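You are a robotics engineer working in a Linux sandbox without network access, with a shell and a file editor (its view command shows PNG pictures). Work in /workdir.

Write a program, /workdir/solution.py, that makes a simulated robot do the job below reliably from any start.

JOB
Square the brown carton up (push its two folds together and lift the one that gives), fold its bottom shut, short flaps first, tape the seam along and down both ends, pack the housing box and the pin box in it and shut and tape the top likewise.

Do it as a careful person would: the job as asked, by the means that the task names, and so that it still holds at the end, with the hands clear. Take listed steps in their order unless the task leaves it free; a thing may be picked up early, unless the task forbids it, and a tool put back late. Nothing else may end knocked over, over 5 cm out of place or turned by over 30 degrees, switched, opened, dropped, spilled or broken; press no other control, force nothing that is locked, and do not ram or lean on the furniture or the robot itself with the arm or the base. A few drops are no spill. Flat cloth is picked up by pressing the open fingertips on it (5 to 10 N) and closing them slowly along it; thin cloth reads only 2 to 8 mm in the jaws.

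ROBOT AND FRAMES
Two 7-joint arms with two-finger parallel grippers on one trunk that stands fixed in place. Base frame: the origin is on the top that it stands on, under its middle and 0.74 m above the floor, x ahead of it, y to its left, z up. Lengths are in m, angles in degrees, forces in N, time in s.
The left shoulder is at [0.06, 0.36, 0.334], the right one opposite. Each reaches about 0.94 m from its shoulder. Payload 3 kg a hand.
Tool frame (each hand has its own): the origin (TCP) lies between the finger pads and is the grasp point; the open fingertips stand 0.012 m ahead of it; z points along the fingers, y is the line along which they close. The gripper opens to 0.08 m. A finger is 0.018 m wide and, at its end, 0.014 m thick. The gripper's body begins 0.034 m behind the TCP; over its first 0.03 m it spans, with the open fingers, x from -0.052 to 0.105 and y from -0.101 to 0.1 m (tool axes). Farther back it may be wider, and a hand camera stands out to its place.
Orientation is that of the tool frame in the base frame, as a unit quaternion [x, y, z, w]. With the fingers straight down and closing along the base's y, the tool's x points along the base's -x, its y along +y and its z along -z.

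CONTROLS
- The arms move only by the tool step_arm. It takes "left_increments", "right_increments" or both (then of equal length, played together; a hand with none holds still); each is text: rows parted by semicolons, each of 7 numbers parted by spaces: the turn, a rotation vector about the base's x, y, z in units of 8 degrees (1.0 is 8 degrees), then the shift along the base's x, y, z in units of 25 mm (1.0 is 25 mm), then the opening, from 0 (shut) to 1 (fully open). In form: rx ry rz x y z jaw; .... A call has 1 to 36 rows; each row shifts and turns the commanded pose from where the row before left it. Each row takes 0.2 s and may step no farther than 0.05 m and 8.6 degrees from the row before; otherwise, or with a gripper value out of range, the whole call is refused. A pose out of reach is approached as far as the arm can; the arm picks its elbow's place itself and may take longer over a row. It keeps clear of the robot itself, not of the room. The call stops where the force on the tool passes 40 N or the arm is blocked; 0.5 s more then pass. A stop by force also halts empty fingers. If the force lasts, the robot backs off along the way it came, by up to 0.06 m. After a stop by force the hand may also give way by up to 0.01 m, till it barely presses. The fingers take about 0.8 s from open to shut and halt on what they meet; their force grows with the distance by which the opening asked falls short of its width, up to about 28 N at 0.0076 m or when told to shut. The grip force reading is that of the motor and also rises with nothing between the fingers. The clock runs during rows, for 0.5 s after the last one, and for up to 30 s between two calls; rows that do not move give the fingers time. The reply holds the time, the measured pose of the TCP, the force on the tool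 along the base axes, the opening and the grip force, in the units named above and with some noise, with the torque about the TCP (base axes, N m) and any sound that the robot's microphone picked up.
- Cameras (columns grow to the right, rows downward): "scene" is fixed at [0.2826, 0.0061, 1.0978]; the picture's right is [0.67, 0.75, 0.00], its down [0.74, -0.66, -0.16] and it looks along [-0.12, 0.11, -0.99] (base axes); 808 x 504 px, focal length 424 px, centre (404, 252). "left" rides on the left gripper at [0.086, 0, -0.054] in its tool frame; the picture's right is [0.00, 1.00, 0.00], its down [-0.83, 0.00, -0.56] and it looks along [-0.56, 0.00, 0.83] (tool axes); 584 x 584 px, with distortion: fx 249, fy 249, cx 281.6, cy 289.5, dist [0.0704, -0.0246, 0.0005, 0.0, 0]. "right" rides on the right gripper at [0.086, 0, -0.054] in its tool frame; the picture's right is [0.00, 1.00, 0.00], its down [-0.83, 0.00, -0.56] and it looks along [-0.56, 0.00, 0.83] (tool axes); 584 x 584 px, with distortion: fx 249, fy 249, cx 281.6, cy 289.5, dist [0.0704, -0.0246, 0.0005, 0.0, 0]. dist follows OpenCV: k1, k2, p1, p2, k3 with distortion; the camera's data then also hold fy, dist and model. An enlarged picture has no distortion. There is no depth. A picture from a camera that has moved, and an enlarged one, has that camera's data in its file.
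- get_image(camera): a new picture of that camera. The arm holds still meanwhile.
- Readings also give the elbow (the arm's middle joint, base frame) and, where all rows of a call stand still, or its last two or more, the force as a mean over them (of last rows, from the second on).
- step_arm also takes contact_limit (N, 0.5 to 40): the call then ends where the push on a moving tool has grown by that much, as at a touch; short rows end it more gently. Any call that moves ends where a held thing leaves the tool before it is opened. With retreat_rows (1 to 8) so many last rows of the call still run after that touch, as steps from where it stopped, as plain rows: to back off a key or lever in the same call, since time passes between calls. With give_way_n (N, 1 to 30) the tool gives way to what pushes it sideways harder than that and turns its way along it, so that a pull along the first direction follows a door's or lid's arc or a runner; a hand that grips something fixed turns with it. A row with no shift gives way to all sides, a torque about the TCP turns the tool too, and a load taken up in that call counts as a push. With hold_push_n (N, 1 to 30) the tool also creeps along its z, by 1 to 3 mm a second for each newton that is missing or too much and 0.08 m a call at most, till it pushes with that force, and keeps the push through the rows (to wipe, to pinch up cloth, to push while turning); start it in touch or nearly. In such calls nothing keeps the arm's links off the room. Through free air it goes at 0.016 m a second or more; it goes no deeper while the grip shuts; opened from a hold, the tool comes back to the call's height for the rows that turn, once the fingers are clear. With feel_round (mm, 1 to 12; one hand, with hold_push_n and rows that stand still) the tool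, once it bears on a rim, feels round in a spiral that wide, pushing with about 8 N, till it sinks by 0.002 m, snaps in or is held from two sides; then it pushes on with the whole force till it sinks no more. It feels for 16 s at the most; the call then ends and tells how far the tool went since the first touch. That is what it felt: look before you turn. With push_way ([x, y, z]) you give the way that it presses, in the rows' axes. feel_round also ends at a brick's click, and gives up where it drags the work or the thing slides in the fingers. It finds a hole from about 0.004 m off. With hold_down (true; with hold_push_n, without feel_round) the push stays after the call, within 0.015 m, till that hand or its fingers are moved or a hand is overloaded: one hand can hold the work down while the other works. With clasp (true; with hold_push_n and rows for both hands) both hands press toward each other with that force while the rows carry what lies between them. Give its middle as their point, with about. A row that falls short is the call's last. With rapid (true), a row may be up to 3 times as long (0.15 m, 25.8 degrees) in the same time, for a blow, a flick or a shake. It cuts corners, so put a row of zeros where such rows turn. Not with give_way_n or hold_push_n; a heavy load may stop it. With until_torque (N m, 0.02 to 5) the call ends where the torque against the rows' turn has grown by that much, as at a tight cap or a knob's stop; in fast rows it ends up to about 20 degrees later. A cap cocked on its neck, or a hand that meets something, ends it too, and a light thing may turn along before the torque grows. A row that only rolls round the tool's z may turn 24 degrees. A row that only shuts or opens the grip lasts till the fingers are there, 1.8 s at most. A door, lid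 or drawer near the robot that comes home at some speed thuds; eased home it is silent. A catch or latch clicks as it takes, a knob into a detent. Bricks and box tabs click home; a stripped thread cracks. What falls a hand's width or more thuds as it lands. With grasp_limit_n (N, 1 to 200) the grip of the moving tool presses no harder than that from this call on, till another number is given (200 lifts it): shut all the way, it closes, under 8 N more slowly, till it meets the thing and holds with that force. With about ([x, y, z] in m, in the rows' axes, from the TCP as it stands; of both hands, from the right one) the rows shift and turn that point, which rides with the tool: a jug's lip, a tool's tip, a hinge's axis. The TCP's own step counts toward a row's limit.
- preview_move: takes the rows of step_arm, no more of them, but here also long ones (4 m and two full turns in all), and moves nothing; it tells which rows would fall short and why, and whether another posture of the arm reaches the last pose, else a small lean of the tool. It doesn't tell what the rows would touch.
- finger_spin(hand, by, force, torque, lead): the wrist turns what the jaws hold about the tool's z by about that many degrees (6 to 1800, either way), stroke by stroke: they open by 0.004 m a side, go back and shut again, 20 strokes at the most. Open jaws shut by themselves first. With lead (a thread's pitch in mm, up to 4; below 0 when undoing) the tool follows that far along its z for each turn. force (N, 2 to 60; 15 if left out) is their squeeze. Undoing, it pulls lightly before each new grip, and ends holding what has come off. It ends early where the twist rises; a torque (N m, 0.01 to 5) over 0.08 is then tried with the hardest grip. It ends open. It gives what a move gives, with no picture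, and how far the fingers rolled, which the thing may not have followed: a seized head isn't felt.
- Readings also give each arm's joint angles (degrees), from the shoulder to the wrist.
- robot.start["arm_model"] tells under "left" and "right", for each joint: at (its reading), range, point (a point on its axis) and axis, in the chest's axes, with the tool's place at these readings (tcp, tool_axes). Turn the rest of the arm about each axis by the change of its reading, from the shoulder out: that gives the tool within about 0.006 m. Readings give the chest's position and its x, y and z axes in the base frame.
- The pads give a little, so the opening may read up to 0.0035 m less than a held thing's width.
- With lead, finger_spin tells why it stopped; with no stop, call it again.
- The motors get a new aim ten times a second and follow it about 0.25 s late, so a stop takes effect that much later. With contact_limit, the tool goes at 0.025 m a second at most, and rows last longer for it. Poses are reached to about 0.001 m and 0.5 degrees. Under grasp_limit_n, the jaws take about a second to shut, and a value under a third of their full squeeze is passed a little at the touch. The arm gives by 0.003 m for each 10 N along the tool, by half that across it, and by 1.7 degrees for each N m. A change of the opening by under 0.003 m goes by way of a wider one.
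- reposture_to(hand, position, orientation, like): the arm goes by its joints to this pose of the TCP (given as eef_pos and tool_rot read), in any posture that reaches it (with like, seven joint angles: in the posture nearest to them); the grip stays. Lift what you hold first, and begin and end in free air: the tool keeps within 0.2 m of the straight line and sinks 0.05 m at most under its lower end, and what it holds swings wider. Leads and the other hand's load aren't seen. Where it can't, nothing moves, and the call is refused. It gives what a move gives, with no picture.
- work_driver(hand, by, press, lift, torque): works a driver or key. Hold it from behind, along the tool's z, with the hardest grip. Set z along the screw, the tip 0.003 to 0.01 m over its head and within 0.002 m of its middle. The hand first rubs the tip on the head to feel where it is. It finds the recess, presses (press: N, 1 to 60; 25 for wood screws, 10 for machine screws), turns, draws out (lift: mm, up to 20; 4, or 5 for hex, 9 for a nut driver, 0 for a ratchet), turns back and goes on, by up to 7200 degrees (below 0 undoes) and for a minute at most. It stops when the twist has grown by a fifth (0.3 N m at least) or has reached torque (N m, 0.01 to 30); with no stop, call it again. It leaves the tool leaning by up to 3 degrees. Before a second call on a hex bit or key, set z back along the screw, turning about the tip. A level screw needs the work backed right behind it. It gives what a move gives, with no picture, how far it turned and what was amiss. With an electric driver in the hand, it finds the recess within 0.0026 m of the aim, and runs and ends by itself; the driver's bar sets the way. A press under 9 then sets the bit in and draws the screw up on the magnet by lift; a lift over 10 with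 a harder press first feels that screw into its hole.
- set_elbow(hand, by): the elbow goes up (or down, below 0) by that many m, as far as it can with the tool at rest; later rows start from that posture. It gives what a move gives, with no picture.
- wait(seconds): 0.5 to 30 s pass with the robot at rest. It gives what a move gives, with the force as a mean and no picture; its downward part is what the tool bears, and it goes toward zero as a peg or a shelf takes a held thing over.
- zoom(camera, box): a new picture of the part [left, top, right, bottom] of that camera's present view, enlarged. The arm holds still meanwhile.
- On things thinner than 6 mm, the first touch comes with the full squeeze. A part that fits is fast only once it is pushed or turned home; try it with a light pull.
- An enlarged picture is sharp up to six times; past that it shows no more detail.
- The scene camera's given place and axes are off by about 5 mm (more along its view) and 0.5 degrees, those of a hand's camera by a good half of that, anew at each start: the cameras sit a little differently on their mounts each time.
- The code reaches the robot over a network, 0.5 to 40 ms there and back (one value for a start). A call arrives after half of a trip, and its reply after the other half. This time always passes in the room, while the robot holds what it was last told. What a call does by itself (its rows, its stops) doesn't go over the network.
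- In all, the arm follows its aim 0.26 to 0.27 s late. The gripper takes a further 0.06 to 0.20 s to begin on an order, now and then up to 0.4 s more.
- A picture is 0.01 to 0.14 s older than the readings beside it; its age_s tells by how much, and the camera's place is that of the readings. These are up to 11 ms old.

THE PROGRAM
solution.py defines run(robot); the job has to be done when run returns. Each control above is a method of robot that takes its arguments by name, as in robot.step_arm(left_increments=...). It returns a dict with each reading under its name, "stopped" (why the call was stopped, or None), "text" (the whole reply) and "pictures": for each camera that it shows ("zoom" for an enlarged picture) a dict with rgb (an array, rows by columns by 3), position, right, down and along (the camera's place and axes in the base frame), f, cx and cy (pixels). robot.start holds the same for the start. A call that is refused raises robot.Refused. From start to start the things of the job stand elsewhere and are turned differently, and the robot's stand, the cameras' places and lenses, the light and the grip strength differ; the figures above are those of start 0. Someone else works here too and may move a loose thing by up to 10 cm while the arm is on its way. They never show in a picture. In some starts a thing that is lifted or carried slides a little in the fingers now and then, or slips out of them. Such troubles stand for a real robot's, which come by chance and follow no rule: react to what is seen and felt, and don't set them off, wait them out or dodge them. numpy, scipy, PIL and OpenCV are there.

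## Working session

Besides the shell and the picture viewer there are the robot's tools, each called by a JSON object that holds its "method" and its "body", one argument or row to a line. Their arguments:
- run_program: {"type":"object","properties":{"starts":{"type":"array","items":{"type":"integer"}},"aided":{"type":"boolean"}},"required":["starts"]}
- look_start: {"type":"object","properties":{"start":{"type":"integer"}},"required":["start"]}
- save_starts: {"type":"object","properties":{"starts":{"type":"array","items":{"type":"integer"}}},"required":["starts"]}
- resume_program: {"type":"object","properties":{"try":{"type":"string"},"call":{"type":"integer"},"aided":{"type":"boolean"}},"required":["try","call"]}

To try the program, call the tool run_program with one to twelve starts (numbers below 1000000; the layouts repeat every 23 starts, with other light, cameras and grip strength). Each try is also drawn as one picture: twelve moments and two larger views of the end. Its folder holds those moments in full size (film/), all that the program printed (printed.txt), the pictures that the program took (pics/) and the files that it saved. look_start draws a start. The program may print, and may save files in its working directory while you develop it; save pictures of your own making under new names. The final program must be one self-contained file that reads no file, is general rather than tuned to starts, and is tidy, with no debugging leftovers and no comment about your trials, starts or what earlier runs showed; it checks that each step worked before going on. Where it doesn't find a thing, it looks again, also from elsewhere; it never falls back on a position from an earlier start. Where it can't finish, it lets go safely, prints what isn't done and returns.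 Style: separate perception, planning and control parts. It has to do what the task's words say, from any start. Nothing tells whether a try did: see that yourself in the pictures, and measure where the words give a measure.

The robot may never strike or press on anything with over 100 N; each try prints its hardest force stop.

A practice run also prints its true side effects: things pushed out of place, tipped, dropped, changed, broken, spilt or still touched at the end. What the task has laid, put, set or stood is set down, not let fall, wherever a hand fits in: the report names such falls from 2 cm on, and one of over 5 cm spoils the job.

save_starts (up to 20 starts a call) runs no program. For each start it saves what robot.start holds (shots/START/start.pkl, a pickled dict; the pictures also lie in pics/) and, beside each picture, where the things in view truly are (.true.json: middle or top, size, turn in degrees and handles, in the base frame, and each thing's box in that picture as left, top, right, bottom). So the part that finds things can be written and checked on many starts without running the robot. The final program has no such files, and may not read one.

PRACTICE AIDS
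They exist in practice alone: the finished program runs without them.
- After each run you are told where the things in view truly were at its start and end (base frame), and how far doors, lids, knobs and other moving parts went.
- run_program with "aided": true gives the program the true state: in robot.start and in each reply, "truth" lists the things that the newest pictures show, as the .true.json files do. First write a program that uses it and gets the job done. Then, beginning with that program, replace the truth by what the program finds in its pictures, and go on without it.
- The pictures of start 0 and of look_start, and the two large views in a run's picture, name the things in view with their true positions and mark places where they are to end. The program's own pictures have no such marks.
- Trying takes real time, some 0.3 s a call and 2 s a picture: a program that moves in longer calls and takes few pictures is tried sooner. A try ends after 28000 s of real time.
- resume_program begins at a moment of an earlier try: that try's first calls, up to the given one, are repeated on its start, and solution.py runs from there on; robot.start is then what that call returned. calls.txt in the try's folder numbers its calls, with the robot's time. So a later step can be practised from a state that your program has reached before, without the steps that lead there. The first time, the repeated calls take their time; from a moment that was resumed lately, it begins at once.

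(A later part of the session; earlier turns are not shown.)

```bash
cd /workdir; cat src/a_base.py src/b_shapes.py
```

```text
"""Square up a flat carton, tape its bottom, pack two boxes into it and tape its top.

Parts, in this order: geometry, the robot's body, the things' shapes, perception,
planning, control, and the job itself. Lengths are in m, angles in degrees, and
poses are 4 x 4 matrices in the base frame.
"""
import itertools
from contextlib import suppress
from dataclasses import dataclass, field, replace

import cv2
import numpy as np
from scipy.ndimage import map_coordinates
from scipy.spatial.transform import Rotation


class Trouble(Exception):
    """A step has not worked."""


class Blocked(Trouble):
    """A move could not be made as planned. What the hand holds is still in it."""


# ======================================================================================
# Geometry
# ======================================================================================

X, Y, Z = np.eye(3)
MIRROR = np.diag([1.0, -1.0, 1.0, 1.0])


def vec(*values):
    return np.array(values, float)


def cos(angle):
    return np.cos(np.radians(angle))


def sin(angle):
    return np.sin(np.radians(angle))


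def wrap(angle, period=360):
    return (angle + period / 2) % period - period / 2


def turn(axis, angle):
    return Rotation.from_rotvec(np.asarray(axis) * np.radians(angle)).as_matrix()


def axes(z, x):
    """The orientation whose z points along z and whose x is nearest to x."""
    z = z / np.linalg.norm(z)
    x = x - z * (x @ z)
    x = x / np.linalg.norm(x)
    return np.column_stack([x, np.cross(z, x), z])


def pose(place=(0, 0, 0), rotation=np.eye(3)):
    result = np.eye(4)
    result[:3, :3], result[:3, 3] = rotation, place
    return result


def flat_pose(x, y, yaw):
    return pose((x, y, 0), turn(Z, yaw))


def yaw_of(frame):
    return np.degrees(np.arctan2(frame[1, 0], frame[0, 0]))


def moved(frame, shift):
    return pose(shift) @ frame


def carry_points(frame, points):
    return np.asarray(points) @ frame[:3, :3].T + frame[:3, 3]


def mirrored(frame, side):
    """The frame itself for the left side (+1), its mirror image for the right (-1)."""
    return frame if side > 0 else MIRROR @ frame @ MIRROR


def difference(start, end):
    """Shift and rotation vector (degrees) that lead from one pose to another."""
    spin = Rotation.from_matrix(end[:3, :3] @ start[:3, :3].T).as_rotvec(degrees=True)
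    return end[:3, 3] - start[:3, 3], spin


def steps_between(start, end, stride, swing):
    shift, spin = difference(start, end)
    return max(1, int(np.ceil(max(np.linalg.norm(shift) / stride, np.linalg.norm(spin) / swing) - 1e-6)))


def subdivide(way, stride, swing):
    poses = [way[0]]
    for start, end in zip(way, way[1:]):
        shift, spin = difference(start, end)
        count = steps_between(start, end, stride, swing)
        for part in np.arange(1, count + 1) / count:
            poses.append(pose(start[:3, 3] + shift * part, turn(spin, part) @ start[:3, :3]))
    return poses


def cuboid(low, high):
    return np.array(list(itertools.product(*zip(low, high))), float)


# ======================================================================================
# The robot's body
# ======================================================================================

LEFT, RIGHT = 1, -1                      # an arm is named by its side; -arm is the other one
ARM_NAME = {LEFT: "left", RIGHT: "right"}
SHOULDER = vec(0.06, -0.36, 0.334)       # of the right arm; the left one is its mirror image
JOINT_LOW = vec(-164, -99, -164, 6, -164, -33, -209)
JOINT_HIGH = vec(164, 99, 164, 174, 164, 179, 119)
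UPPER_ARM, ELBOW_STEP, FOREARM, WRIST_STEP, TOOL_LENGTH = 0.316, 0.0825, 0.384, 0.088, 0.207
REST = vec(0, -40, 0, 100, 0, 80, -20)   # high above the table, out of the other arm's way
JAW_SPAN, FINGER_TIP, FINGER_THICKNESS, FINGER_HALF_WIDTH = 0.08, 0.012, 0.014, 0.009

# Spheres (x, y, z, radius) that cover the hand (tool frame) and the fixed parts (base frame).
HAND_SPHERES = np.array([[0, y, -0.066, 0.034] for y in (-0.068, -0.034, 0, 0.034, 0.068)]
                        + [[0.088, 0, -0.058, 0.02], [0.055, 0, -0.07, 0.014], [-0.04, 0, -0.064, 0.02]]
                        + [[0, y, -0.012, 0.014] for y in (-0.045, 0, 0.045)])
BASE_SPHERES = np.array([[x, y, z, r] for y in (-0.36, 0.36) for x, z, r in (
    (0.06, 0.05, 0.094), (0.06, 0.12, 0.088), (0.06, 0.19, 0.056), (0.06, 0.26, 0.056), (-0.02, 0.06, 0.08))])
POST_SPHERES = np.array([[0, 0, 0.03, 0.055], [0, 0, 0.08, 0.055], [0.03, 0, 0.14, 0.035],
                         [-0.03, 0, 0.14, 0.04], [-0.09, 0, 0.14, 0.04], [-0.15, 0, 0.95, 0.1]]
                        + [[0.018 - 0.24 * z, 0, z, 0.03] for z in np.arange(0.18, 0.9, 0.04)])
FORE, WRIST, HAND, LOAD = 7, 12, 18, 29  # where these parts begin in an arm's list of spheres
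NO_LOAD = np.zeros((0, 4))


def _about(axis, radians):
    i, j = (axis + 1) % 3, (axis + 2) % 3
    result = np.zeros(np.shape(radians) + (3, 3))
    result[..., axis, axis] = 1
    result[..., i, i] = result[..., j, j] = np.cos(radians)
    result[..., j, i] = np.sin(radians)
    result[..., i, j] = -result[..., j, i]
    return result


class Chain:
    """The right arm's links for one posture or for an array of postures."""

    def __init__(self, joints):
        angles = np.radians(np.asarray(joints, float))
        self.turns = [_about(2, angles[..., 0])]
        for i in range(1, 7):
            self.turns.append(self.turns[-1] @ _about(1 if i % 2 else 2, angles[..., i]))
        upper, fore, wrist = self.turns[2], self.turns[3], self.turns[5]
        self.elbow = SHOULDER + upper[..., 2] * UPPER_ARM + upper[..., 0] * ELBOW_STEP
        self.wrist = self.elbow - fore[..., 0] * ELBOW_STEP + fore[..., 2] * FOREARM
        self.flange = self.wrist - wrist[..., 0] * WRIST_STEP
        self.tcp = self.flange + wrist[..., 2] * TOOL_LENGTH
        self.axes = np.stack([r[..., 1 if i % 2 else 2] for i, r in enumerate(self.turns)], -2)

    def jacobian(self):
        shoulder = np.broadcast_to(SHOULDER, self.tcp.shape)
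        pivots = np.stack([shoulder] * 3 + [self.elbow, self.wrist, self.wrist, self.flange], -2)
        shifts = np.cross(self.axes, self.tcp[..., None, :] - pivots)
        return np.concatenate([shifts, 0.3 * self.axes], -1).swapaxes(-1, -2)


def tool_pose(arm, joints):
    chain = Chain(joints)
    return mirrored(pose(chain.tcp, chain.turns[6]), -arm)


def arm_spheres(arm, joints, load=NO_LOAD):
    """Centres and radii of the spheres that cover an arm, its hand and what the hand holds."""
    chain = Chain(joints)
    _, lift, upper, bend, fore, side, roll = np.moveaxis(chain.axes, -2, 0)
    links = ([(SHOULDER + lift * d, 0.065) for d in (0.06, -0.06)]
             + [(SHOULDER + upper * d, 0.06) for d in (0.1, 0.17, 0.24)]
             + [(chain.elbow + bend * d, 0.062) for d in (0.05, -0.05)]
             + [(chain.wrist - fore * d + side * s, r) for d, s, r in (
                 (0.31, 0, 0.06), (0.23, 0, 0.06), (0.17, 0.05, 0.045), (0.12, 0.08, 0.035),
                 (0.06, 0.08, 0.04), (0, 0.075, 0.052), (0, 0, 0.055))]
             + [(chain.flange + roll * d, 0.047) for d in (-0.04, 0.01, 0.06, 0.09)])
    flip = vec(1, -arm, 1)
    held = np.vstack([HAND_SPHERES, load])
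    on_tool = chain.tcp[..., None, :] + (held[:, :3] * flip) @ chain.turns[6].swapaxes(-1, -2)
    centres = np.concatenate([np.stack([c for c, _ in links], -2), on_tool], -2)
    return centres * flip, np.r_[[r for _, r in links], held[:, 3]]


def joint_margin(joints):
    return np.minimum(joints - JOINT_LOW, JOINT_HIGH - joints).min(-1)


def postures(arm, tool, spacing=10):
    """Postures that reach a pose, about `spacing` degrees apart (closed form over the last joint)."""
    tool = mirrored(tool, -arm)
    q7 = np.radians(np.arange(JOINT_LOW[6], JOINT_HIGH[6], 0.5))
    r6 = tool[:3, :3] @ _about(2, -q7)
    wrist = tool[:3, 3] - tool[:3, 2] * TOOL_LENGTH + r6[..., 0] * WRIST_STEP - SHOULDER
    upper, fore = np.hypot(UPPER_ARM, ELBOW_STEP), np.hypot(FOREARM, ELBOW_STEP)
    found = []
    with np.errstate(invalid="ignore", divide="ignore"):
        q4 = (np.arccos(((wrist ** 2).sum(1) - upper ** 2 - fore ** 2) / (2 * upper * fore))
              + np.arctan2(ELBOW_STEP, UPPER_ARM) + np.arctan2(ELBOW_STEP, FOREARM))
        across = ELBOW_STEP * (np.cos(q4) - 1) - UPPER_ARM * np.sin(q4)
        along = ELBOW_STEP * np.sin(q4) + UPPER_ARM * np.cos(q4) + FOREARM
        w6 = np.einsum("nji,nj->ni", r6, wrist)
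        for bend, lean in itertools.product((1, -1), repeat=2):
            q6 = np.arctan2(-w6[:, 0], w6[:, 2]) + bend * np.arccos(along / np.hypot(w6[:, 0], w6[:, 2]))
            r5 = r6 @ _about(1, -q6)
            w5 = np.einsum("nji,nj->ni", r5, wrist)
            q5 = np.arctan2(-w5[:, 1] / across, w5[:, 0] / across)
            r3 = r5 @ _about(2, -q5) @ _about(1, -q4)
            q1 = np.arctan2(lean * r3[:, 1, 2], lean * r3[:, 0, 2])
            q2 = lean * np.arccos(np.clip(r3[:, 2, 2], -1, 1))
            q3 = np.arctan2(lean * r3[:, 2, 1], -lean * r3[:, 2, 0])
            q6 = (q6 + np.pi / 2) % (2 * np.pi) - np.pi / 2
            last = None
            joints = np.degrees(np.c_[q1, q2, q3, q4, q5, q6, q7])
            for candidate in joints[joint_margin(joints) > 3]:
                if last is None or np.abs(candidate - last).max() > spacing:
                    found.append(candidate)
                    last = candidate
    return np.reshape(found, (-1, 7))


def follow(arm, starts, poses):
    """How the arm tracks poses from each start posture: joint paths and the worst pose errors."""
    joints, path, worst = np.array(starts, float), [], 0
    for target in poses:
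        target = mirrored(target, -arm)
        for _ in range(2):
            chain = Chain(joints)
            jacobian, off = chain.jacobian(), target[:3, :3] @ chain.turns[6].swapaxes(-1, -2)
            twist = (off - off.swapaxes(-1, -2))[:, [2, 0, 1], [1, 2, 0]]
            error = np.c_[target[:3, 3] - chain.tcp, 0.15 * twist]
            gram = jacobian @ jacobian.swapaxes(-1, -2) + 2e-5 * np.eye(6)
            step = np.degrees(jacobian.swapaxes(-1, -2) @ np.linalg.solve(gram, error[..., None]))[..., 0]
            joints = joints + step / np.maximum(1, np.abs(step).max(1, keepdims=True) / 8)
        path.append(joints)
        worst = np.maximum(worst, np.linalg.norm(error, axis=1))
    return np.stack(path, 1), worst
# ======================================================================================
# The things' shapes: each is a list of convex solids, given by their corners
# ======================================================================================

GUN, CARTON = "tape gun", "carton"

LENGTH, WIDTH, BOARD, FLAP = 0.24, 0.17, 0.004, 0.086      # the carton, between its hinges
SHORT_HINGE, LONG_HINGE = 0.047, 0.0505                     # from the walls' middle
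OPEN_END, SHUT_END = LONG_HINGE + FLAP, LONG_HINGE + BOARD
SHORT_FLAPS, LONG_FLAPS = ("+y", "-y"), ("+x", "-x")
SPRUNG, CREASED = 46, 95                                    # where a flap rests once folded level, and once pinched

BOX_SIZE = {"housing box": vec(0.125, 0.054, 0.03), "pin box": vec(0.085, 0.056, 0.04)}
BOX_COLOUR = {"housing box": "blue", "pin box": "green"}

LEAFLET_WIDTH, LEAFLET_HEIGHT, LEAFLET_LEAN = 0.42, 0.3, 28

# The gun's frame: x toward its nose, z up as it lies, the origin at half its thickness.
GUN_HALF_THICKNESS = 0.029
ROLLER, ROLLER_RADIUS = vec(0.1415, -0.049, 0), 0.012
ROLL, ROLL_RADIUS = vec(0.0375, 0.011, 0), 0.0535
HANDLE = cuboid((-0.152, -0.026, -0.015), (-0.018, -0.004, 0.015))
GUN_SPHERES = np.array([[x, -0.015, 0, 0.02] for x in (-0.135, -0.1, -0.07)]
                       + [[*ROLL + 0.028 * vec(cos(a), sin(a), 0), 0.031] for a in range(0, 360, 60)]
                       + [[0.1, -0.03, 0, 0.03], [*ROLLER, 0.025]])


def tube_section(opening):
    """Hinges (y, z) of the carton on its long wall: near fold, foot, far fold, shoulder."""
    rise = WIDTH * vec(cos(opening), sin(opening))
    near, foot = vec(-LENGTH / 2, BOARD), vec(LENGTH / 2, BOARD)
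    return np.array([near, foot, foot + rise, near + rise])


def tube_shape(opening, side):
    """The carton on its long wall, with the fold that gives on the given side."""
    hinges, slant = tube_section(opening), vec(sin(opening), -cos(opening)) / 4
    outward = BOARD * np.array([(0, -1), slant, (0, 1), -slant])
    corners = np.vstack([hinges + outward, np.roll(hinges, -1, 0) + outward])
    return [np.array([[x, side * y, z] for x in (-OPEN_END, OPEN_END) for y, z in corners])]


@dataclass
class Carton:
    """The carton on end. Its seam runs along its y, and `bends` are those of the upper flaps."""
    x: float
    y: float
    yaw: float
    middle: float                        # height of the walls' middle
    shear: float = 0.0
    bends: dict = field(default_factory=lambda: dict.fromkeys(SHORT_FLAPS + LONG_FLAPS, 0.0))

    @property
    def frame(self):
        return flat_pose(self.x, self.y, self.yaw)

    @property
    def top(self):
        return self.middle + SHUT_END

    @property
    def shut(self):
        return replace(self, bends=dict.fromkeys(self.bends, 90.0))

    def hinge(self, flap):
        """A flap's hinge in the carton's frame: x runs along it, y points into the carton."""
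        sign, across = (1 if flap[0] == "+" else -1), turn(Z, self.shear) @ X
        if flap in SHORT_FLAPS:
            return pose(sign * Y * LENGTH / 2 + Z * (self.middle + SHORT_HINGE), axes(Z, -sign * across))
        return pose(sign * across * WIDTH / 2 + Z * (self.middle + LONG_HINGE), axes(Z, sign * Y))

    def boards(self):
        """The four walls, then the four upper flaps: each as a frame and its corners in that frame."""
        walls, flaps = [], []
        for flap, bend in self.bends.items():
            hinge = self.frame @ self.hinge(flap)
            half = (WIDTH if flap in SHORT_FLAPS else LENGTH) / 2
            walls.append((hinge, cuboid((-half, -BOARD, -hinge[2, 3]), (half, 0, 0))))
            flaps.append((hinge @ pose(rotation=turn(X, -bend)), cuboid((0.002 - half, -BOARD, 0), (half - 0.002, 0, FLAP))))
        return walls + flaps

    def shape(self):
        solids = [carry_points(*board) for board in self.boards()]
        return [np.vstack(solids[:4])] + solids[4:]


def box_shape(size):
    return [cuboid(size * (-0.5, -0.5, 0), size * (0.5, 0.5, 1))]


def gun_shape():
    rim = [ROLL + ROLL_RADIUS * vec(cos(a), sin(a), 0) + Z * z for a in range(0, 360, 15) for z in (-0.024, 0.024)]
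    return [HANDLE, np.array(rim)]
```

```bash
cd /workdir; cat src/c_see.py
```

```text
# ======================================================================================
# Perception
# ======================================================================================

# Colour: hue range (degrees, in the plane of log red/green and log blue/green), least tint,
# and whether its patches are convex.
COLOURS = {"brown": (-72, -35, 0.26, False), "red": (-25, 15, 0.33, False), "gun": (-68, 15, 0.22, False),
           "green": (170, 225, 0.2, True), "blue": (90, 135, 0.24, True)}


def tint_of(rgb):
    """Each pixel's colour as a complex number, with the picture's grey at zero."""
    light = np.log(cv2.GaussianBlur(rgb.astype(np.float32), (0, 0), 0.8) + 6)
    tint = light[..., 0] - light[..., 1] + 1j * (light[..., 2] - light[..., 1])
    pale = tint[(rgb[..., 1] > 50) & (rgb.max(-1) < 245) & (np.abs(tint + 0.07j) < 0.22)]
    if len(pale) < 500:
        return tint
    grey = np.median(pale.real) + 1j * np.percentile(pale.imag, 75)
    return tint - pale[np.argsort(np.abs(pale - grey))[:len(pale) // 3]].mean()


class View:
    """A picture, its camera, and the spheres of the robot that may hide things in it."""

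    def __init__(self, picture, blockers, mount=np.eye(4)):
        self.rgb = np.asarray(picture["rgb"])
        self.tint = tint_of(self.rgb)
        self.frame = pose(picture["position"], np.column_stack([picture[k] for k in ("right", "down", "along")])) @ mount
        self.focal = vec(picture["f"], picture.get("fy", picture["f"]))
        self.centre = vec(picture["cx"], picture["cy"])
        self.lens = picture.get("dist", (0, 0, 0, 0, 0))
        self.blockers = blockers
        self._masks, self._distances = {}, {}

    def _plane(self, points):
        local = (points - self.frame[:3, 3]) @ self.frame[:3, :3]
        return local[..., :2] / np.maximum(local[..., 2:], 1e-3)

    def pixels(self, points):
        plane = self._plane(points)
        r2 = np.minimum((plane ** 2).sum(-1, keepdims=True), 3.0)
        k1, k2, p1, p2, k3 = self.lens
        skew = vec(p2, p1)
        plane = plane * (1 + r2 * (k1 + r2 * (k2 + r2 * k3)) + 2 * (plane @ skew)[..., None]) + r2 * skew
        return self.centre + self.focal * plane

    def read(self, image, points):
        """An image's values where the points appear."""
        columns, rows = np.moveaxis(self.pixels(points), -1, 0)
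        return map_coordinates(image, [rows, columns], order=1, mode="nearest")

    def framed(self, points):
        pixels = self.pixels(points)
        return np.all((pixels > 4) & (pixels < vec(*self.rgb.shape[1::-1]) - 5), -1)

    def shows(self, points):
        """Which of the points lie in the picture with no part of the robot before them."""
        rays, centres = points - self.frame[:3, 3], self.blockers[:, :3] - self.frame[:3, 3]
        nearest = np.clip(rays @ centres.T / (rays ** 2).sum(1)[:, None], 0, 1)
        misses = np.linalg.norm(rays[:, None] * nearest[..., None] - centres, axis=-1) > self.blockers[:, 3]
        return self.framed(points) & misses.all(1)

    def mask(self, colour):
        if colour not in self._masks:
            low, high, least, convex = COLOURS[colour]
            hue = (np.degrees(np.angle(self.tint)) - low) % 360
            raw = ((hue < high - low) & (np.abs(self.tint) > least)).astype(np.uint8)
            raw = cv2.morphologyEx(raw, cv2.MORPH_CLOSE, np.ones((5, 5), np.uint8))
            filled = np.zeros_like(raw)
            for contour in cv2.findContours(raw, cv2.RETR_EXTERNAL, cv2.CHAIN_APPROX_SIMPLE)[0]:
                if cv2.contourArea(contour) > 20:
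                    cv2.fillPoly(filled, [cv2.convexHull(contour) if convex else contour], 1)
            self._masks[colour] = filled
        return self._masks[colour]

    def edge_distance(self, colour, points):
        """How many pixels the points lie outside the colour's patches (negative inside)."""
        if colour not in self._distances:
            mask = self.mask(colour)
            inside, outside = (cv2.distanceTransform(m, cv2.DIST_L2, cv2.DIST_MASK_PRECISE) for m in (mask, 1 - mask))
            signed = np.clip(np.where(mask > 0, 0.5 - inside, outside - 0.5), -500, 500)
            self._distances[colour] = cv2.GaussianBlur(signed, (0, 0), 1.0)
        return self.read(self._distances[colour], points)

    def outline(self, solids):
        """Points on the solids' common outline, as weights of their corners."""
        flat = [(self._plane(solid) * self.focal).astype(np.float32) for solid in solids]
        rings = [cv2.convexHull(points, returnPoints=False)[:, 0] for points in flat]
        firsts = np.cumsum([0] + [len(solid) for solid in solids])
        weights = []
        for solid, points, ring, first in zip(solids, flat, rings, firsts):
            others = [p[r] for p, r in zip(flat, rings) if p is not points]
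            for a, b in zip(ring, np.roll(ring, -1)):
                edge = points[b] - points[a]
                outward = vec(edge[1], -edge[0]) / (np.linalg.norm(edge) + 1e-9)
                count = int(min(np.linalg.norm(edge) / 5, 50) + 0.5)
                for part in (np.arange(count) + 0.5) / max(count, 1):
                    probe = self._plane(solid[a] * (1 - part) + solid[b] * part) * self.focal + 2.5 * outward
                    if all(cv2.pointPolygonTest(other, tuple(probe), False) < 0 for other in others):
                        weights.append(np.zeros(firsts[-1]))
                        weights[-1][[first + a, first + b]] = 1 - part, part
        return np.reshape(weights, (-1, firsts[-1]))

    def patches(self, colour, height, least_area):
        """The colour's patches, taken to lie at a height: corners (x, y) of each, largest first."""
        cell = 0.004
        grid = np.stack([*np.mgrid[-0.3:0.8:cell, -0.95:0.95:cell]], -1)
        points = np.dstack([grid, np.full(grid.shape[:2], height)])
        top_view = (self.read(self.mask(colour), points) * self.framed(points)).astype(np.uint8)
        contours = cv2.findContours(top_view, cv2.RETR_EXTERNAL, cv2.CHAIN_APPROX_SIMPLE)[0]
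        large = [c for c in contours if cv2.contourArea(c) * cell ** 2 > least_area]
        return [grid[c[:, 0, 1], c[:, 0, 0]].astype(np.float32) for c in sorted(large, key=cv2.contourArea)[::-1]]


@dataclass
class Match:
    values: np.ndarray
    agreement: float                     # share of the visible outline that lies on the colour's edge
    visible: float                       # share of the outline that is in view
    size: np.ndarray = None              # of a box, as it lies

    def good(self, agreement=0.7, visible=0.6):
        return self.agreement >= agreement and self.visible >= visible


def fit(views, colour, shape_of, guess, spread, reach=20):
    """Lays a shape's outline on the edge of a colour, by robust Gauss-Newton steps.

    shape_of(values, view) gives the solids, and `spread` tells how far each value may be
    from its guess. Edges farther than about `reach` pixels don't draw the outline.
    """
    guess, spread = np.array(guess, float), np.array(spread, float)
    values = guess.copy()
    for scale in np.r_[np.geomspace(reach, 1.2, 12), 1.2, 1.2]:
        chosen, total = [], 0
        for view in views:
            solids = shape_of(values, view)
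            weights = view.outline(solids)
            chosen.append(weights[view.shows(weights @ np.vstack(solids))])
            total += len(weights)

        def misses(trial):
            return np.concatenate([view.edge_distance(colour, weights @ np.vstack(shape_of(trial, view)))
                                   for view, weights in zip(views, chosen)])

        now = misses(values)
        if len(now) < 12:
            return Match(values, 0.0, 0.0)
        slopes = np.column_stack([(misses(values + 0.01 * step) - now) / 0.01 for step in np.diag(spread)])
        now = now - np.clip(np.median(now), 0, 2)        # blur makes a colour's patch a little small
        trust = 1 / (scale * 1.5 * (1 + (now / scale / 1.5) ** 2)) ** 2
        values = values - spread * np.linalg.solve(slopes.T @ (slopes * trust[:, None]) + np.eye(len(guess)),
                                                   slopes.T @ (trust * now) + (values - guess) / spread)
    return Match(values, np.mean(np.abs(now) < 2.5), len(now) / total)


def rectangle_of(patch):
    """Middle (x, y) of a patch and the direction of its long side."""
    (x, y), (a, b), angle = cv2.minAreaRect(patch)
    return vec(x, y, angle if a > b else angle + 90)


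def placed(frame, solids):
    return [carry_points(frame, solid) for solid in solids]


def fit_on_table(view, colour, solids, guesses, height=0.0):
    """The best match (x, y, yaw) of a rigid shape, tried from each guess."""
    def shape_of(values, _):
        return placed(moved(flat_pose(*values), Z * height), solids)
    matches = [fit([view], colour, shape_of, guess, (0.04, 0.04, 20)) for guess in guesses]
    return max(matches, key=lambda m: m.agreement * min(m.visible, 0.5), default=Match(np.zeros(3), 0.0, 0.0))


def find_box(view, colour, size, floor=0.0):
    patches = view.patches(colour, floor + size[2], 0.3 * size[0] * size[1])[:3]
    return replace(fit_on_table(view, colour, box_shape(size), [rectangle_of(patch) for patch in patches], floor), size=size)


def find_gun(view):
    """Takes each red patch for the roll's hub and swings the handle round it."""
    along_handle = np.linspace(HANDLE.mean(0) - X * 0.06, HANDLE.mean(0) + X * 0.06, 12)
    guesses = []
    for patch in view.patches("red", 2 * GUN_HALF_THICKNESS, 0.0015)[:4]:
        hub = rectangle_of(patch)[:2]
        trials = [vec(*(hub - (turn(Z, yaw) @ ROLL)[:2]), yaw) for yaw in range(0, 360, 4)]
        hits = [view.read(view.mask("red"), carry_points(flat_pose(*t), along_handle) + Z * 0.04).mean() for t in trials]
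        if max(hits) > 0.3:
            guesses.append(trials[np.argmax(hits)])
    return fit_on_table(view, "gun", gun_shape(), guesses, GUN_HALF_THICKNESS)


def find_flat_carton(view):
    """The flat carton's middle, and the yaw at which its length runs along y."""
    guesses = []
    for patch in view.patches("brown", 2 * BOARD, 0.04)[:2]:
        x, y, yaw = rectangle_of(patch)
        guesses += [(x, y + shift, wrap(yaw, 90)) for shift in (0, -0.05, 0.05)]
    return fit_on_table(view, "brown", placed(pose(-Y * WIDTH / 2), tube_shape(2, LEFT)), guesses)


def giving_side(view, frame):
    """The side of the fold that gives: the slits in the flat carton's upper layer lie off it."""
    def darkest(side):
        band = np.array([[(x, -side * (LENGTH - WIDTH) / 2 + dy, 3 * BOARD) for dy in np.arange(-0.014, 0.015, 0.001)]
                         for x in np.r_[0.065:0.125:0.01, -0.125:-0.065:0.01]])
        band = carry_points(frame, band)
        shades = view.read(view.rgb[..., 0], band[view.shows(band[:, 14])]).astype(float)
        return np.median(shades.min(1) / (np.median(shades, 1) + 1)) if len(shades) else 1.0
    return min((LEFT, RIGHT), key=darkest)


def find_leaflet(views):
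    """Sweeps a leaning sheet through the views till its small brown drawings coincide.

    Returns the sheet's frame and the span along it in which it may stand, or None.
    """
    def drawings(view):
        _, labels, stats, _ = cv2.connectedComponentsWithStats(view.mask("brown"))
        return (stats[:, cv2.CC_STAT_AREA] < 3000)[labels].astype(np.uint8)

    def shared(frame):
        points = carry_points(frame, sheet)
        return sheet[np.all([view.read(mask, points) * view.framed(points) for view, mask in zip(views, masks)], 0), 1]

    masks = [drawings(view) for view in views]
    sheet = np.array([(0, y, z) for y in np.arange(-0.5, 0.5, 0.008) for z in np.arange(0.03, 0.26, 0.012)])
    frames = [flat_pose(x, 0, yaw) @ pose(rotation=turn(Y, LEAFLET_LEAN))
              for x in np.arange(0.3, 0.6, 0.006) for yaw in range(-24, 25, 2)]
    frame = max(frames, key=lambda f: len(shared(f)))
    found = shared(frame)
    if len(found) < 60:
        return None
    first, last = np.percentile(found, (3, 97))
    return frame, last + 0.02 - LEAFLET_WIDTH, first - 0.02 + LEAFLET_WIDTH


def brown_shifts(view, place):
    """Shifts that lead from a place to itself and to the middle of each large brown patch at its height."""
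    return [np.zeros(2)] + [rectangle_of(patch)[:2] - place[:2] for patch in view.patches("brown", place[2], 0.02)[:2]]


def first_good(matches):
    """The first of the matches that leaves no doubt, or else the best one."""
    seen = []
    for match in matches:
        if match.good(0.85):
            return match
        seen.append(match)
    return max(seen, key=lambda match: match.agreement * min(match.visible, 0.6))


def fit_tube(view, frame, side, opening):
    """The carton on its long wall, near a frame: values x, y, yaw and how far it is open."""
    def shape_of(values, _):
        return placed(flat_pose(*values[:3]), tube_shape(values[3], side))
    middle = carry_points(frame, tube_shape(opening, side)[0].mean(0))
    return first_good(fit([view], "brown", shape_of, (*frame[:2, 3] + shift, yaw_of(frame), guess), (0.04, 0.04, 15, 10), 40)
                      for shift in brown_shifts(view, middle) for guess in dict.fromkeys((opening, 2, 20, 50, 90)))


def fit_carton(view, guess, doubts=()):
    """The standing carton near a guess, and how well it matches. `doubts` are flaps that may be up or down."""
    def carton_of(values):
        return Carton(*values[:3], guess.middle, values[3], dict(zip(guess.bends, values[4:])))

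    def match_with(shift, bends):
        return fit([view], "brown", lambda values, _: carton_of(values).shape(),
                   [*vec(guess.x, guess.y) + shift, guess.yaw, guess.shear, *bends.values()],
                   [0.04, 0.04, 15, 3 if max(bends.values()) > 80 else 10, *(6 if 10 < b < 80 else 1 for b in bends.values())], 40)

    states = [guess.bends] + [{**guess.bends, flap: SPRUNG if guess.bends[flap] < 20 else 0} for flap in doubts]
    match = first_good(max((match_with(shift, bends) for bends in states), key=lambda m: m.agreement)
                       for shift in brown_shifts(view, vec(guess.x, guess.y, guess.top)))
    return carton_of(match.values), match


def tape_share(view, carton, places, across):
    """The share of places on the carton whose colour differs from the bare board on both sides."""
    points = carry_points(carton.frame, [[vec(*place) + X * x for x in (-across, 0, across)] for place in places])
    points = points[view.shows(points.reshape(-1, 3)).reshape(-1, 3).all(1)]
    if len(points) < len(places) / 2:
        return 0.0
    tint = view.read(cv2.blur(view.tint.real, (5, 5)), points) + 1j * view.read(cv2.blur(view.tint.imag, (5, 5)), points)
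    return np.mean(np.abs(tint[:, ::2] - tint[:, 1:2]).min(1) > 0.065)


def seam_taped(view, carton):
    return tape_share(view, carton, [(0, y, carton.top) for y in np.linspace(-0.105, 0.105, 15)], 0.05) > 0.9


def end_taped(view, carton, end):
    places = [(0, end * (LENGTH / 2 + BOARD), carton.top - depth) for depth in np.linspace(0.018, 0.045, 10)]
    return tape_share(view, carton, places, 0.05) > 0.75
```

```bash
cd /workdir; cat src/d_plan.py src/e_ways.py
```

```text
# ======================================================================================
# Planning: room to move
# ======================================================================================

ARM_GAP = 0.022                          # the robot keeps its arms this far apart
FOOT_GAP = 0.016                         # and this far from their feet, though not what they hold
SHOULDER_GAP, BULGE_GAP = 0.012, 0.028   # and a wrist, and the forearm's bulge, this far from the shoulder
FINE = (0.008, 2.5)                      # shift and turn between the poses at which a way is tried


@dataclass
class Block:
    """A box that the arms keep clear of."""
    frame: np.ndarray
    half: np.ndarray

    @classmethod
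    def around(cls, frame, points):
        low, high = np.min(points, 0), np.max(points, 0)
        return cls(frame @ pose((low + high) / 2), (high - low) / 2)

    def gaps(self, centres, radii):
        beyond = np.abs((centres - self.frame[:3, 3]) @ self.frame[:3, :3]) - self.half
        return np.linalg.norm(np.maximum(beyond, 0), axis=-1) + np.minimum(beyond.max(-1), 0) - radii


def sphere_gap(centres, radii, others, other_radii):
    squares = ((centres ** 2).sum(-1)[..., None] + (others ** 2).sum(-1)[..., None, :]
               - 2 * centres @ others.swapaxes(-1, -2))
    return (np.sqrt(np.maximum(squares, 0)) - radii[:, None] - other_radii).min((-1, -2))


@dataclass
class Room:
    """Where the arms are, what they hold and what stands about."""
    joints: dict
    loads: dict = field(default_factory=lambda: {LEFT: NO_LOAD, RIGHT: NO_LOAD})
    blocks: dict = field(default_factory=dict)

    def with_arm(self, arm, joints):
        """The same room with an arm in another posture, or in several at once."""
        return replace(self, joints={**self.joints, arm: joints})

    def blockers(self, camera):
        """Spheres (x, y, z, radius) of all that may stand in a camera's view."""
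        spheres = [BASE_SPHERES + (0, 0, 0, FOOT_GAP), POST_SPHERES[POST_SPHERES[:, 2] < 0.9]]
        for arm, joints in self.joints.items():
            own = np.column_stack(arm_spheres(arm, joints, self.loads[arm]))
            spheres.append(np.delete(own, [HAND + 5, HAND + 6], 0) if camera == arm else own)
        return np.vstack(spheres) + (0, 0, 0, 0.006)

    def clearance(self, arm, joints, touch=()):
        """The least gap in each posture. The hand and its load may touch what `touch` names."""
        centres, radii = arm_spheres(arm, joints, self.loads[arm])

        def part(first, last=None):
            return centres[..., first:last, :], radii[first:last]

        def limbs(name):
            return part(0, HAND if name in touch else None)

        low, low_radii = limbs("table")
        index = np.arange(len(radii))
        foot_margin = FOOT_GAP * (index < LOAD)
        shoulder_margin = np.where(index <= WRIST, BULGE_GAP, SHOULDER_GAP) * (index < LOAD)
        other, other_radii = arm_spheres(-arm, np.atleast_2d(self.joints[-arm]), self.loads[-arm])
        gaps = [(low[..., 2] - low_radii).min(-1),
                sphere_gap(*part(2), POST_SPHERES[:, :3], POST_SPHERES[:, 3]),
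                sphere_gap(centres[..., 5:, :], (radii + foot_margin)[5:], BASE_SPHERES[:, :3], BASE_SPHERES[:, 3]),
                sphere_gap(centres[..., 10:, :], (radii + shoulder_margin)[10:], *part(0, 5)),
                sphere_gap(*part(HAND), *part(FORE, WRIST)),
                sphere_gap(*part(0), other.reshape(-1, 3), np.tile(other_radii, len(other))) - ARM_GAP]
        gaps += [block.gaps(*limbs(name)).min(-1) for name, blocks in self.blocks.items() for block in blocks]
        return np.min(gaps, 0)


@dataclass
class Option:
    """One way, followed from one posture. A score of 1 is roomy, below 0 it cannot be done."""
    score: float
    way: list
    path: np.ndarray


def options(room, arm, way, touch=(), starts=None, spacing=12):
    """Rates a way for every posture that it can begin in."""
    if starts is None:
        starts = postures(arm, way[0], spacing)
        starts = starts[room.clearance(arm, starts, touch) > -0.005] if len(starts) else starts
    if not len(starts):
        return []
    paths, errors = follow(arm, starts, subdivide(way, *FINE))
    samples = paths[:, ::-3]
    dexterity = np.linalg.svd(Chain(samples).jacobian(), compute_uv=False)[..., -1].min(1)
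    scores = np.min([joint_margin(paths).min(1) / 16, room.clearance(arm, samples, touch).min(1) / 0.03,
                     (dexterity - 0.005) / 0.025, 1.5 - errors / 0.004], 0)
    return sorted((Option(score, way, path) for score, path in zip(scores, paths)), key=lambda o: -o.score)


def best_score(room, arm, ways, touch):
    return max((option.score for way in ways for option in options(room, arm, way, touch)), default=-1)


def ranked(room, arm, found):
    """Workable options, the roomy ones that begin near the present posture first."""
    def merit(option):
        return min(option.score, 0.9) - 0.0008 * np.abs(option.path[0] - room.joints[arm]).sum()
    return sorted((option for option in found if option.score > 0), key=merit, reverse=True)


def paired(room, ways, touch):
    """The best options for ways that both arms go together till the shorter one ends, or None."""
    common = {arm: len(subdivide(way[:min(map(len, ways.values()))], *FINE)) for arm, way in ways.items()}

    def score(pair):
        left, right = (pair[arm].path[common[arm] - 1::-10] for arm in (LEFT, RIGHT))
        gaps = room.with_arm(RIGHT, right).clearance(LEFT, left, touch)
        return min(0.9, gaps.min() / 0.03, *(option.score for option in pair.values()))

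    found = [ranked(room, arm, options(room.with_arm(-arm, REST), arm, way, touch, spacing=8))[:8] for arm, way in ways.items()]
    best = max((dict(zip(ways, pair)) for pair in itertools.product(*found)), key=score, default=None)
    return best if best and score(best) > 0 else None


def route(room, arm, goal, seed=0):
    """Postures that lead to the goal in straight joint moves, with all the room there is, or None."""
    for margin in (0.03, 0.018, 0.01, 0.005):
        if path := _grow_trees(room, arm, goal, margin, np.random.default_rng(seed)):
            return path
    return None


def _grow_trees(room, arm, goal, margin, random):
    """Grows a random tree from each end till they see each other, and cuts the path's corners."""
    ends = np.array([room.joints[arm], goal])
    end_gaps = room.clearance(arm, ends) - 0.003

    def free_part(a, b):
        """The postures on the line from a to b, as far as they are clear, and whether that is all."""
        line = np.linspace(a, b, int(np.abs(a - b).max() / 2.5) + 2)
        away = np.maximum(np.abs(line[:, None] - ends).max(-1) - 4, 0)
        clear = room.clearance(arm, line) >= np.minimum(margin, (end_gaps + 0.0008 * away).min(1))
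        return (line, True) if clear.all() else (line[:max(clear.argmin() - 1, 0)], False)

    def extend(tree, lure):
        branch = tree[np.linalg.norm(np.array([branch[-1] for branch in tree]) - lure, axis=1).argmin()]
        line, whole = free_part(branch[-1], lure)
        if len(line) < 2:
            return None, False
        tree.append(branch + [line[-1]])
        return tree[-1], whole

    if free_part(*ends)[1]:
        return [goal]
    trees = [[[ends[0]]], [[ends[1]]]]
    for i in range(1200):
        own, other = trees[i % 2], trees[1 - i % 2]
        lure = own[random.integers(len(own))][-1] + random.normal(0, random.uniform(5, 35), 7)
        branch, _ = extend(own, np.clip(lure, JOINT_LOW + 5, JOINT_HIGH - 5))
        reply, met = extend(other, branch[-1]) if branch else (None, False)
        if met:
            path = (branch + reply[-2::-1])[::-1 if i % 2 else 1]
            for _ in range(80):
                first, last = np.sort(random.integers(0, len(path), 2))
                if last > first + 1 and free_part(path[first], path[last])[1]:
                    path = path[:first + 1] + path[last:]
            return path[1:]
    return None
# ======================================================================================
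# Planning: the ways of the tool
# ======================================================================================

OFF_CENTRE = 0.026                       # the hand with its camera is centred this far from the tool
HOVER = 0.016                            # from this height on, a held thing is lowered by feel
CREASE_JAWS = 0.07
TAIL = 0.057                             # the tape runs this far down the ends


def hand_down(place, camera_side):
    return pose(place, axes(-Z, camera_side))


def raised(tool, height):
    return moved(tool, Z * height)


def box_ways(frame, size, goal, height, narrow=False):
    """Ways to take a box by its long sides and set it on a goal: look, grip, lift, bring, lower, leave.

    Where it is `narrow`, it is the hand with its camera that is centred on the goal.
    """
    ways, grip = [], hand_down((0.04 - size[0] / 2, 0, size[2] - 0.006), X)
    for flip, goal_flip in itertools.product((0, 180), repeat=2):
        pick = frame @ flat_pose(0, 0, flip) @ grip
        put = goal @ flat_pose(0, 0, goal_flip) @ (hand_down((-OFF_CENTRE, 0, grip[2, 3]), X) if narrow else grip)
        over = raised(put, height - goal[2, 3])
        ways.append([raised(pick, 0.14), pick, raised(pick, height), over, raised(put, HOVER), raised(over, 0.03)])
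    return ways


def drag_way(press, frames, lift=0.07):
    """The tool comes down on a thing at `press` (in the thing's frame) and takes it through the frames."""
    tools = [frame @ press for frame in frames]
    return [raised(tools[0], lift), *tools, raised(tools[-1], lift)]


def slid(opening):
    """The tube is slid toward the middle of the table while its far fold rises."""
    return Y * 0.06 * np.clip((opening - 30) / 50, 0, 1)


def stop_pose(opening, squeeze):
    """The hand that backs the near fold, in the frame of a tube whose far fold is on the left.

    It draws back as the wall beside it rises, till its body bears on that wall.
    """
    height = 0.014 + 0.03 * np.clip((opening - 55) / 30, 0, 1)
    back = FINGER_HALF_WIDTH
    if opening > 30:
        back = max(back, 0.052 + (BOARD - (height + 0.03) * cos(opening)) / sin(opening))
    return hand_down(vec(0.02, -LENGTH / 2 - back + squeeze, height) + slid(opening), -Y)


def lift_pose(opening, squeeze):
    """The shut hand that lifts the far fold, in the same frame. It swings round as the fold rises."""
    lean, swing = 33, 80 * np.clip((opening - 15) / 65, 0, 1)
    to_wrist = X * cos(swing) - Y * sin(swing)
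    rotation = axes(-to_wrist * sin(lean) - Z * cos(lean), -to_wrist)
    y, z = tube_section(opening)[2] + (BOARD * sin(opening) - squeeze - 0.002 * cos(opening), 0.002)
    beside = 0.012 * cos(swing) + FINGER_HALF_WIDTH / cos(lean) * sin(swing)
    return pose(vec(0.046 - 0.014 * cos(swing) + 0.016 * sin(swing), y + beside, z) - rotation[:, 2] * 0.004 + slid(opening), rotation)


def clasp_pose(arm, centre, roll, lean, lean_to=0, gap=0.0):
    """Shut fingertips on an end wall, opposite `centre` (a pose).

    The wrist leans off the wall's normal, forward (`lean_to` 0) or upward (90). At roll 0
    the camera is on top, and a positive roll brings the carton's front end up.
    """
    toward = vec(cos(lean_to), 0, sin(lean_to))
    rotation = turn(np.cross(toward, Y), lean) @ axes(Y, Z) @ turn(Z, -roll)
    normal = rotation[1]
    corner = (FINGER_HALF_WIDTH * abs(normal[0]) + FINGER_THICKNESS * abs(normal[1])) / normal[2]
    place = -Y * (LENGTH / 2 + BOARD + gap) - rotation[:, 2] * (FINGER_TIP + corner)
    return centre @ mirrored(pose(place, rotation), -arm)


def on_flap(radius, bend):
    """A point of a flap's outer face, in its hinge's frame."""
    return turn(X, -bend) @ vec(0, -BOARD, radius)


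def edge_ways(carton, flap, bends):
    """The shut fingertips ride on the flap's free edge and lead it round its hinge.

    The hand fits between the upright long flaps only lengthwise and beside their middle.
    """
    hinge = carton.frame @ carton.hinge(flap)
    if flap in SHORT_FLAPS:
        hands = [hand_down(-camera * OFF_CENTRE - Y * 0.005, camera) for camera in (X, -X)]
    else:
        hands = [hand_down(X * along - Y * 0.001, -Y) for along in (0, 0.04, -0.04)]
    return [[hinge @ moved(hand, on_flap(FLAP, bend) + Z * FINGER_TIP) for bend in bends] for hand in hands]


def crease_ways(carton, flap):
    """One open finger takes a sprung short flap down inside, while the other passes outside."""
    hinge = carton.frame @ carton.hinge(flap)
    points = [on_flap(0.062, bend) - Y * (CREASE_JAWS / 2 + FINGER_THICKNESS) for bend in range(40, 91, 10)]
    points += [on_flap(0.048, bend) - Y * CREASE_JAWS / 2 for bend in (102, 114, 126, 138)]
    return [[hinge @ hand_down(point - camera * OFF_CENTRE + Z * FINGER_TIP, camera) for point in points]
            for camera in (X, -X)]


def press_pose(x, y, top, yaw, lean=0, lean_to=Y):
    """Fingertips on a thing's top, the camera `yaw` from +y, the wrist leaning toward `lean_to`."""
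    rotation = turn(np.cross(Z, lean_to), lean) @ turn(Z, yaw) @ axes(-Z, Y)
    corner = np.abs(rotation[2, :2]) @ (FINGER_HALF_WIDTH, FINGER_THICKNESS)
    return pose(vec(x, y, top + corner) - rotation[:, 2] * FINGER_TIP, rotation)


def hold_ways(carton):
    """Open fingers come down astride the seam, one on each long flap."""
    presses = [carton.frame @ press_pose(0, y, carton.top, skew + camera, lean, turn(Z, skew) @ Y)
               for y in (-0.085, -0.05) for skew, lean in ((0, 0), (0, 30), (25, 15), (25, 30)) for camera in (0, 180)]
    return [[raised(press, 0.075), press] for press in presses]


def backstop_ways(carton):
    """Shut fingers come down on the taped end of the carton, beside the seam."""
    presses = [carton.frame @ press_pose(x, y, carton.top, yaw, lean, lean_to)
               for x, y in ((-0.05, 0.04), (-0.05, 0.085), (0.05, 0.085)) for yaw in (0, 90, 180, 270)
               for lean, lean_to in ((0, Y), (25, Y), (25, -X), (25, X))]
    return [[raised(press, 0.03), press] for press in presses]


def gun_grip(lean=9):
    """The tool in the gun's frame: on the handle next to the roll, leaning toward its butt."""
    return pose((-0.045, -0.015, 0.001), axes(vec(sin(lean), 0, -cos(lean)), -X))


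def gun_way(frame):
    """Down to the lying gun's handle."""
    pick = raised(frame, GUN_HALF_THICKNESS) @ gun_grip()
    return [raised(pick, 0.045), pick]


def gun_pose(y, z, slope):
    """The upright gun in the carton's frame: its roller at (y, z), its handle `slope` up from +y."""
    rotation = axes(X, -Y * cos(slope) - Z * sin(slope))
    return pose(vec(0, y, z) - rotation @ ROLLER, rotation)


def tape_legs(carton, grip):
    """The tool's way for each leg of a run of tape, from the +y end to the -y end."""
    def leg(*stations):
        stations = np.array(stations, float) + (0, carton.top, 0)
        fine = [stations[0]]
        for start, end in zip(stations, stations[1:]):
            fine += list(np.linspace(start, end, int(abs(end[2] - start[2]) / 3) + 2)[1:])
        return [carton.frame @ gun_pose(*station) @ grip for station in fine]

    edge, r = LENGTH / 2 + BOARD, ROLLER_RADIUS
    wall = edge + r
    return {"near": leg((wall + 0.02, -TAIL, 47), (wall + 0.008, -TAIL, 47)),
            "up": leg((wall, -TAIL, 47), (wall, -0.02, 47), (wall, 0, 54)),
            "over": leg(*((edge + r * cos(a), r * sin(a), 54 + a / 11) for a in (0, 30, 60, 90))),
            "lock": leg((edge, r, 62), (edge - 0.03, r, 66)),
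            "along": leg((edge - 0.03, r, 66), (0.02 - edge, r, 136)),
            "end": leg((0.02 - edge, r, 136), (-edge, r, 138)),
            "round": leg(*((-edge - r * sin(a), r * cos(a), 138 + a / 45) for a in (0, 30, 60, 90))),
            "down": leg((-wall, 0, 140), (-wall, -TAIL, 140)),
            "cut": leg((-wall, -TAIL, 140), (-wall, -TAIL, 133), (-wall - 0.004, -TAIL, 125)),
            "away": leg((-wall - 0.004, -TAIL, 125), (-wall - 0.025, -TAIL + 0.01, 125))}


def gun_load(grip):
    return np.c_[carry_points(np.linalg.inv(grip), GUN_SPHERES[:, :3]), GUN_SPHERES[:, 3]]


@dataclass
class TapePlan:
    legs: dict
    gun: Option
    holder: Option
    backstop: Option

    @property
    def score(self):
        scores = [min(option.score, 1) for option in (self.gun, self.holder, self.backstop)]
        return min(scores) + 0.05 * np.mean(scores)


def plan_taping(room, arm, carton, grip):
    """Postures for the gun's arm, and for the other one as it holds the carton at each end, or None."""
    legs = tape_legs(carton, grip)
    room = Room({**room.joints, -arm: REST}, {arm: gun_load(grip), -arm: NO_LOAD},
                {**room.blocks, CARTON: [Block.around(*board) for board in carton.shut.boards()]})
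    way = sum(legs.values(), [])
    counts = np.cumsum([len(subdivide(leg, *FINE)) - 1 for leg in legs.values()])
    locked, at_end = (counts[list(legs).index(name)] for name in ("lock", "along"))

    guns = [gun for gun in options(room, arm, way, (CARTON,), spacing=4) if gun.score > 0]
    if not guns:
        return None
    holders, backstops = ([option for way in ways for option in options(room, -arm, way, (CARTON,)) if option.score > 0]
                          for ways in (hold_ways(carton), backstop_ways(carton)))

    def beside(helpers, gun_path):
        ends = np.array([helper.path[-1] for helper in helpers])
        gaps = room.with_arm(arm, gun_path[::-6]).clearance(-arm, ends, (CARTON,))
        return max((replace(helper, score=min(helper.score, gap / 0.03)) for helper, gap in zip(helpers, gaps)),
                   key=lambda helper: helper.score)

    plans = [TapePlan(legs, gun, beside(holders, gun.path[:locked + 3]), beside(backstops[::2], gun.path[at_end:]))
             for gun in guns[:8] if holders and backstops]
    return max(plans, key=lambda plan: plan.score, default=None)
```

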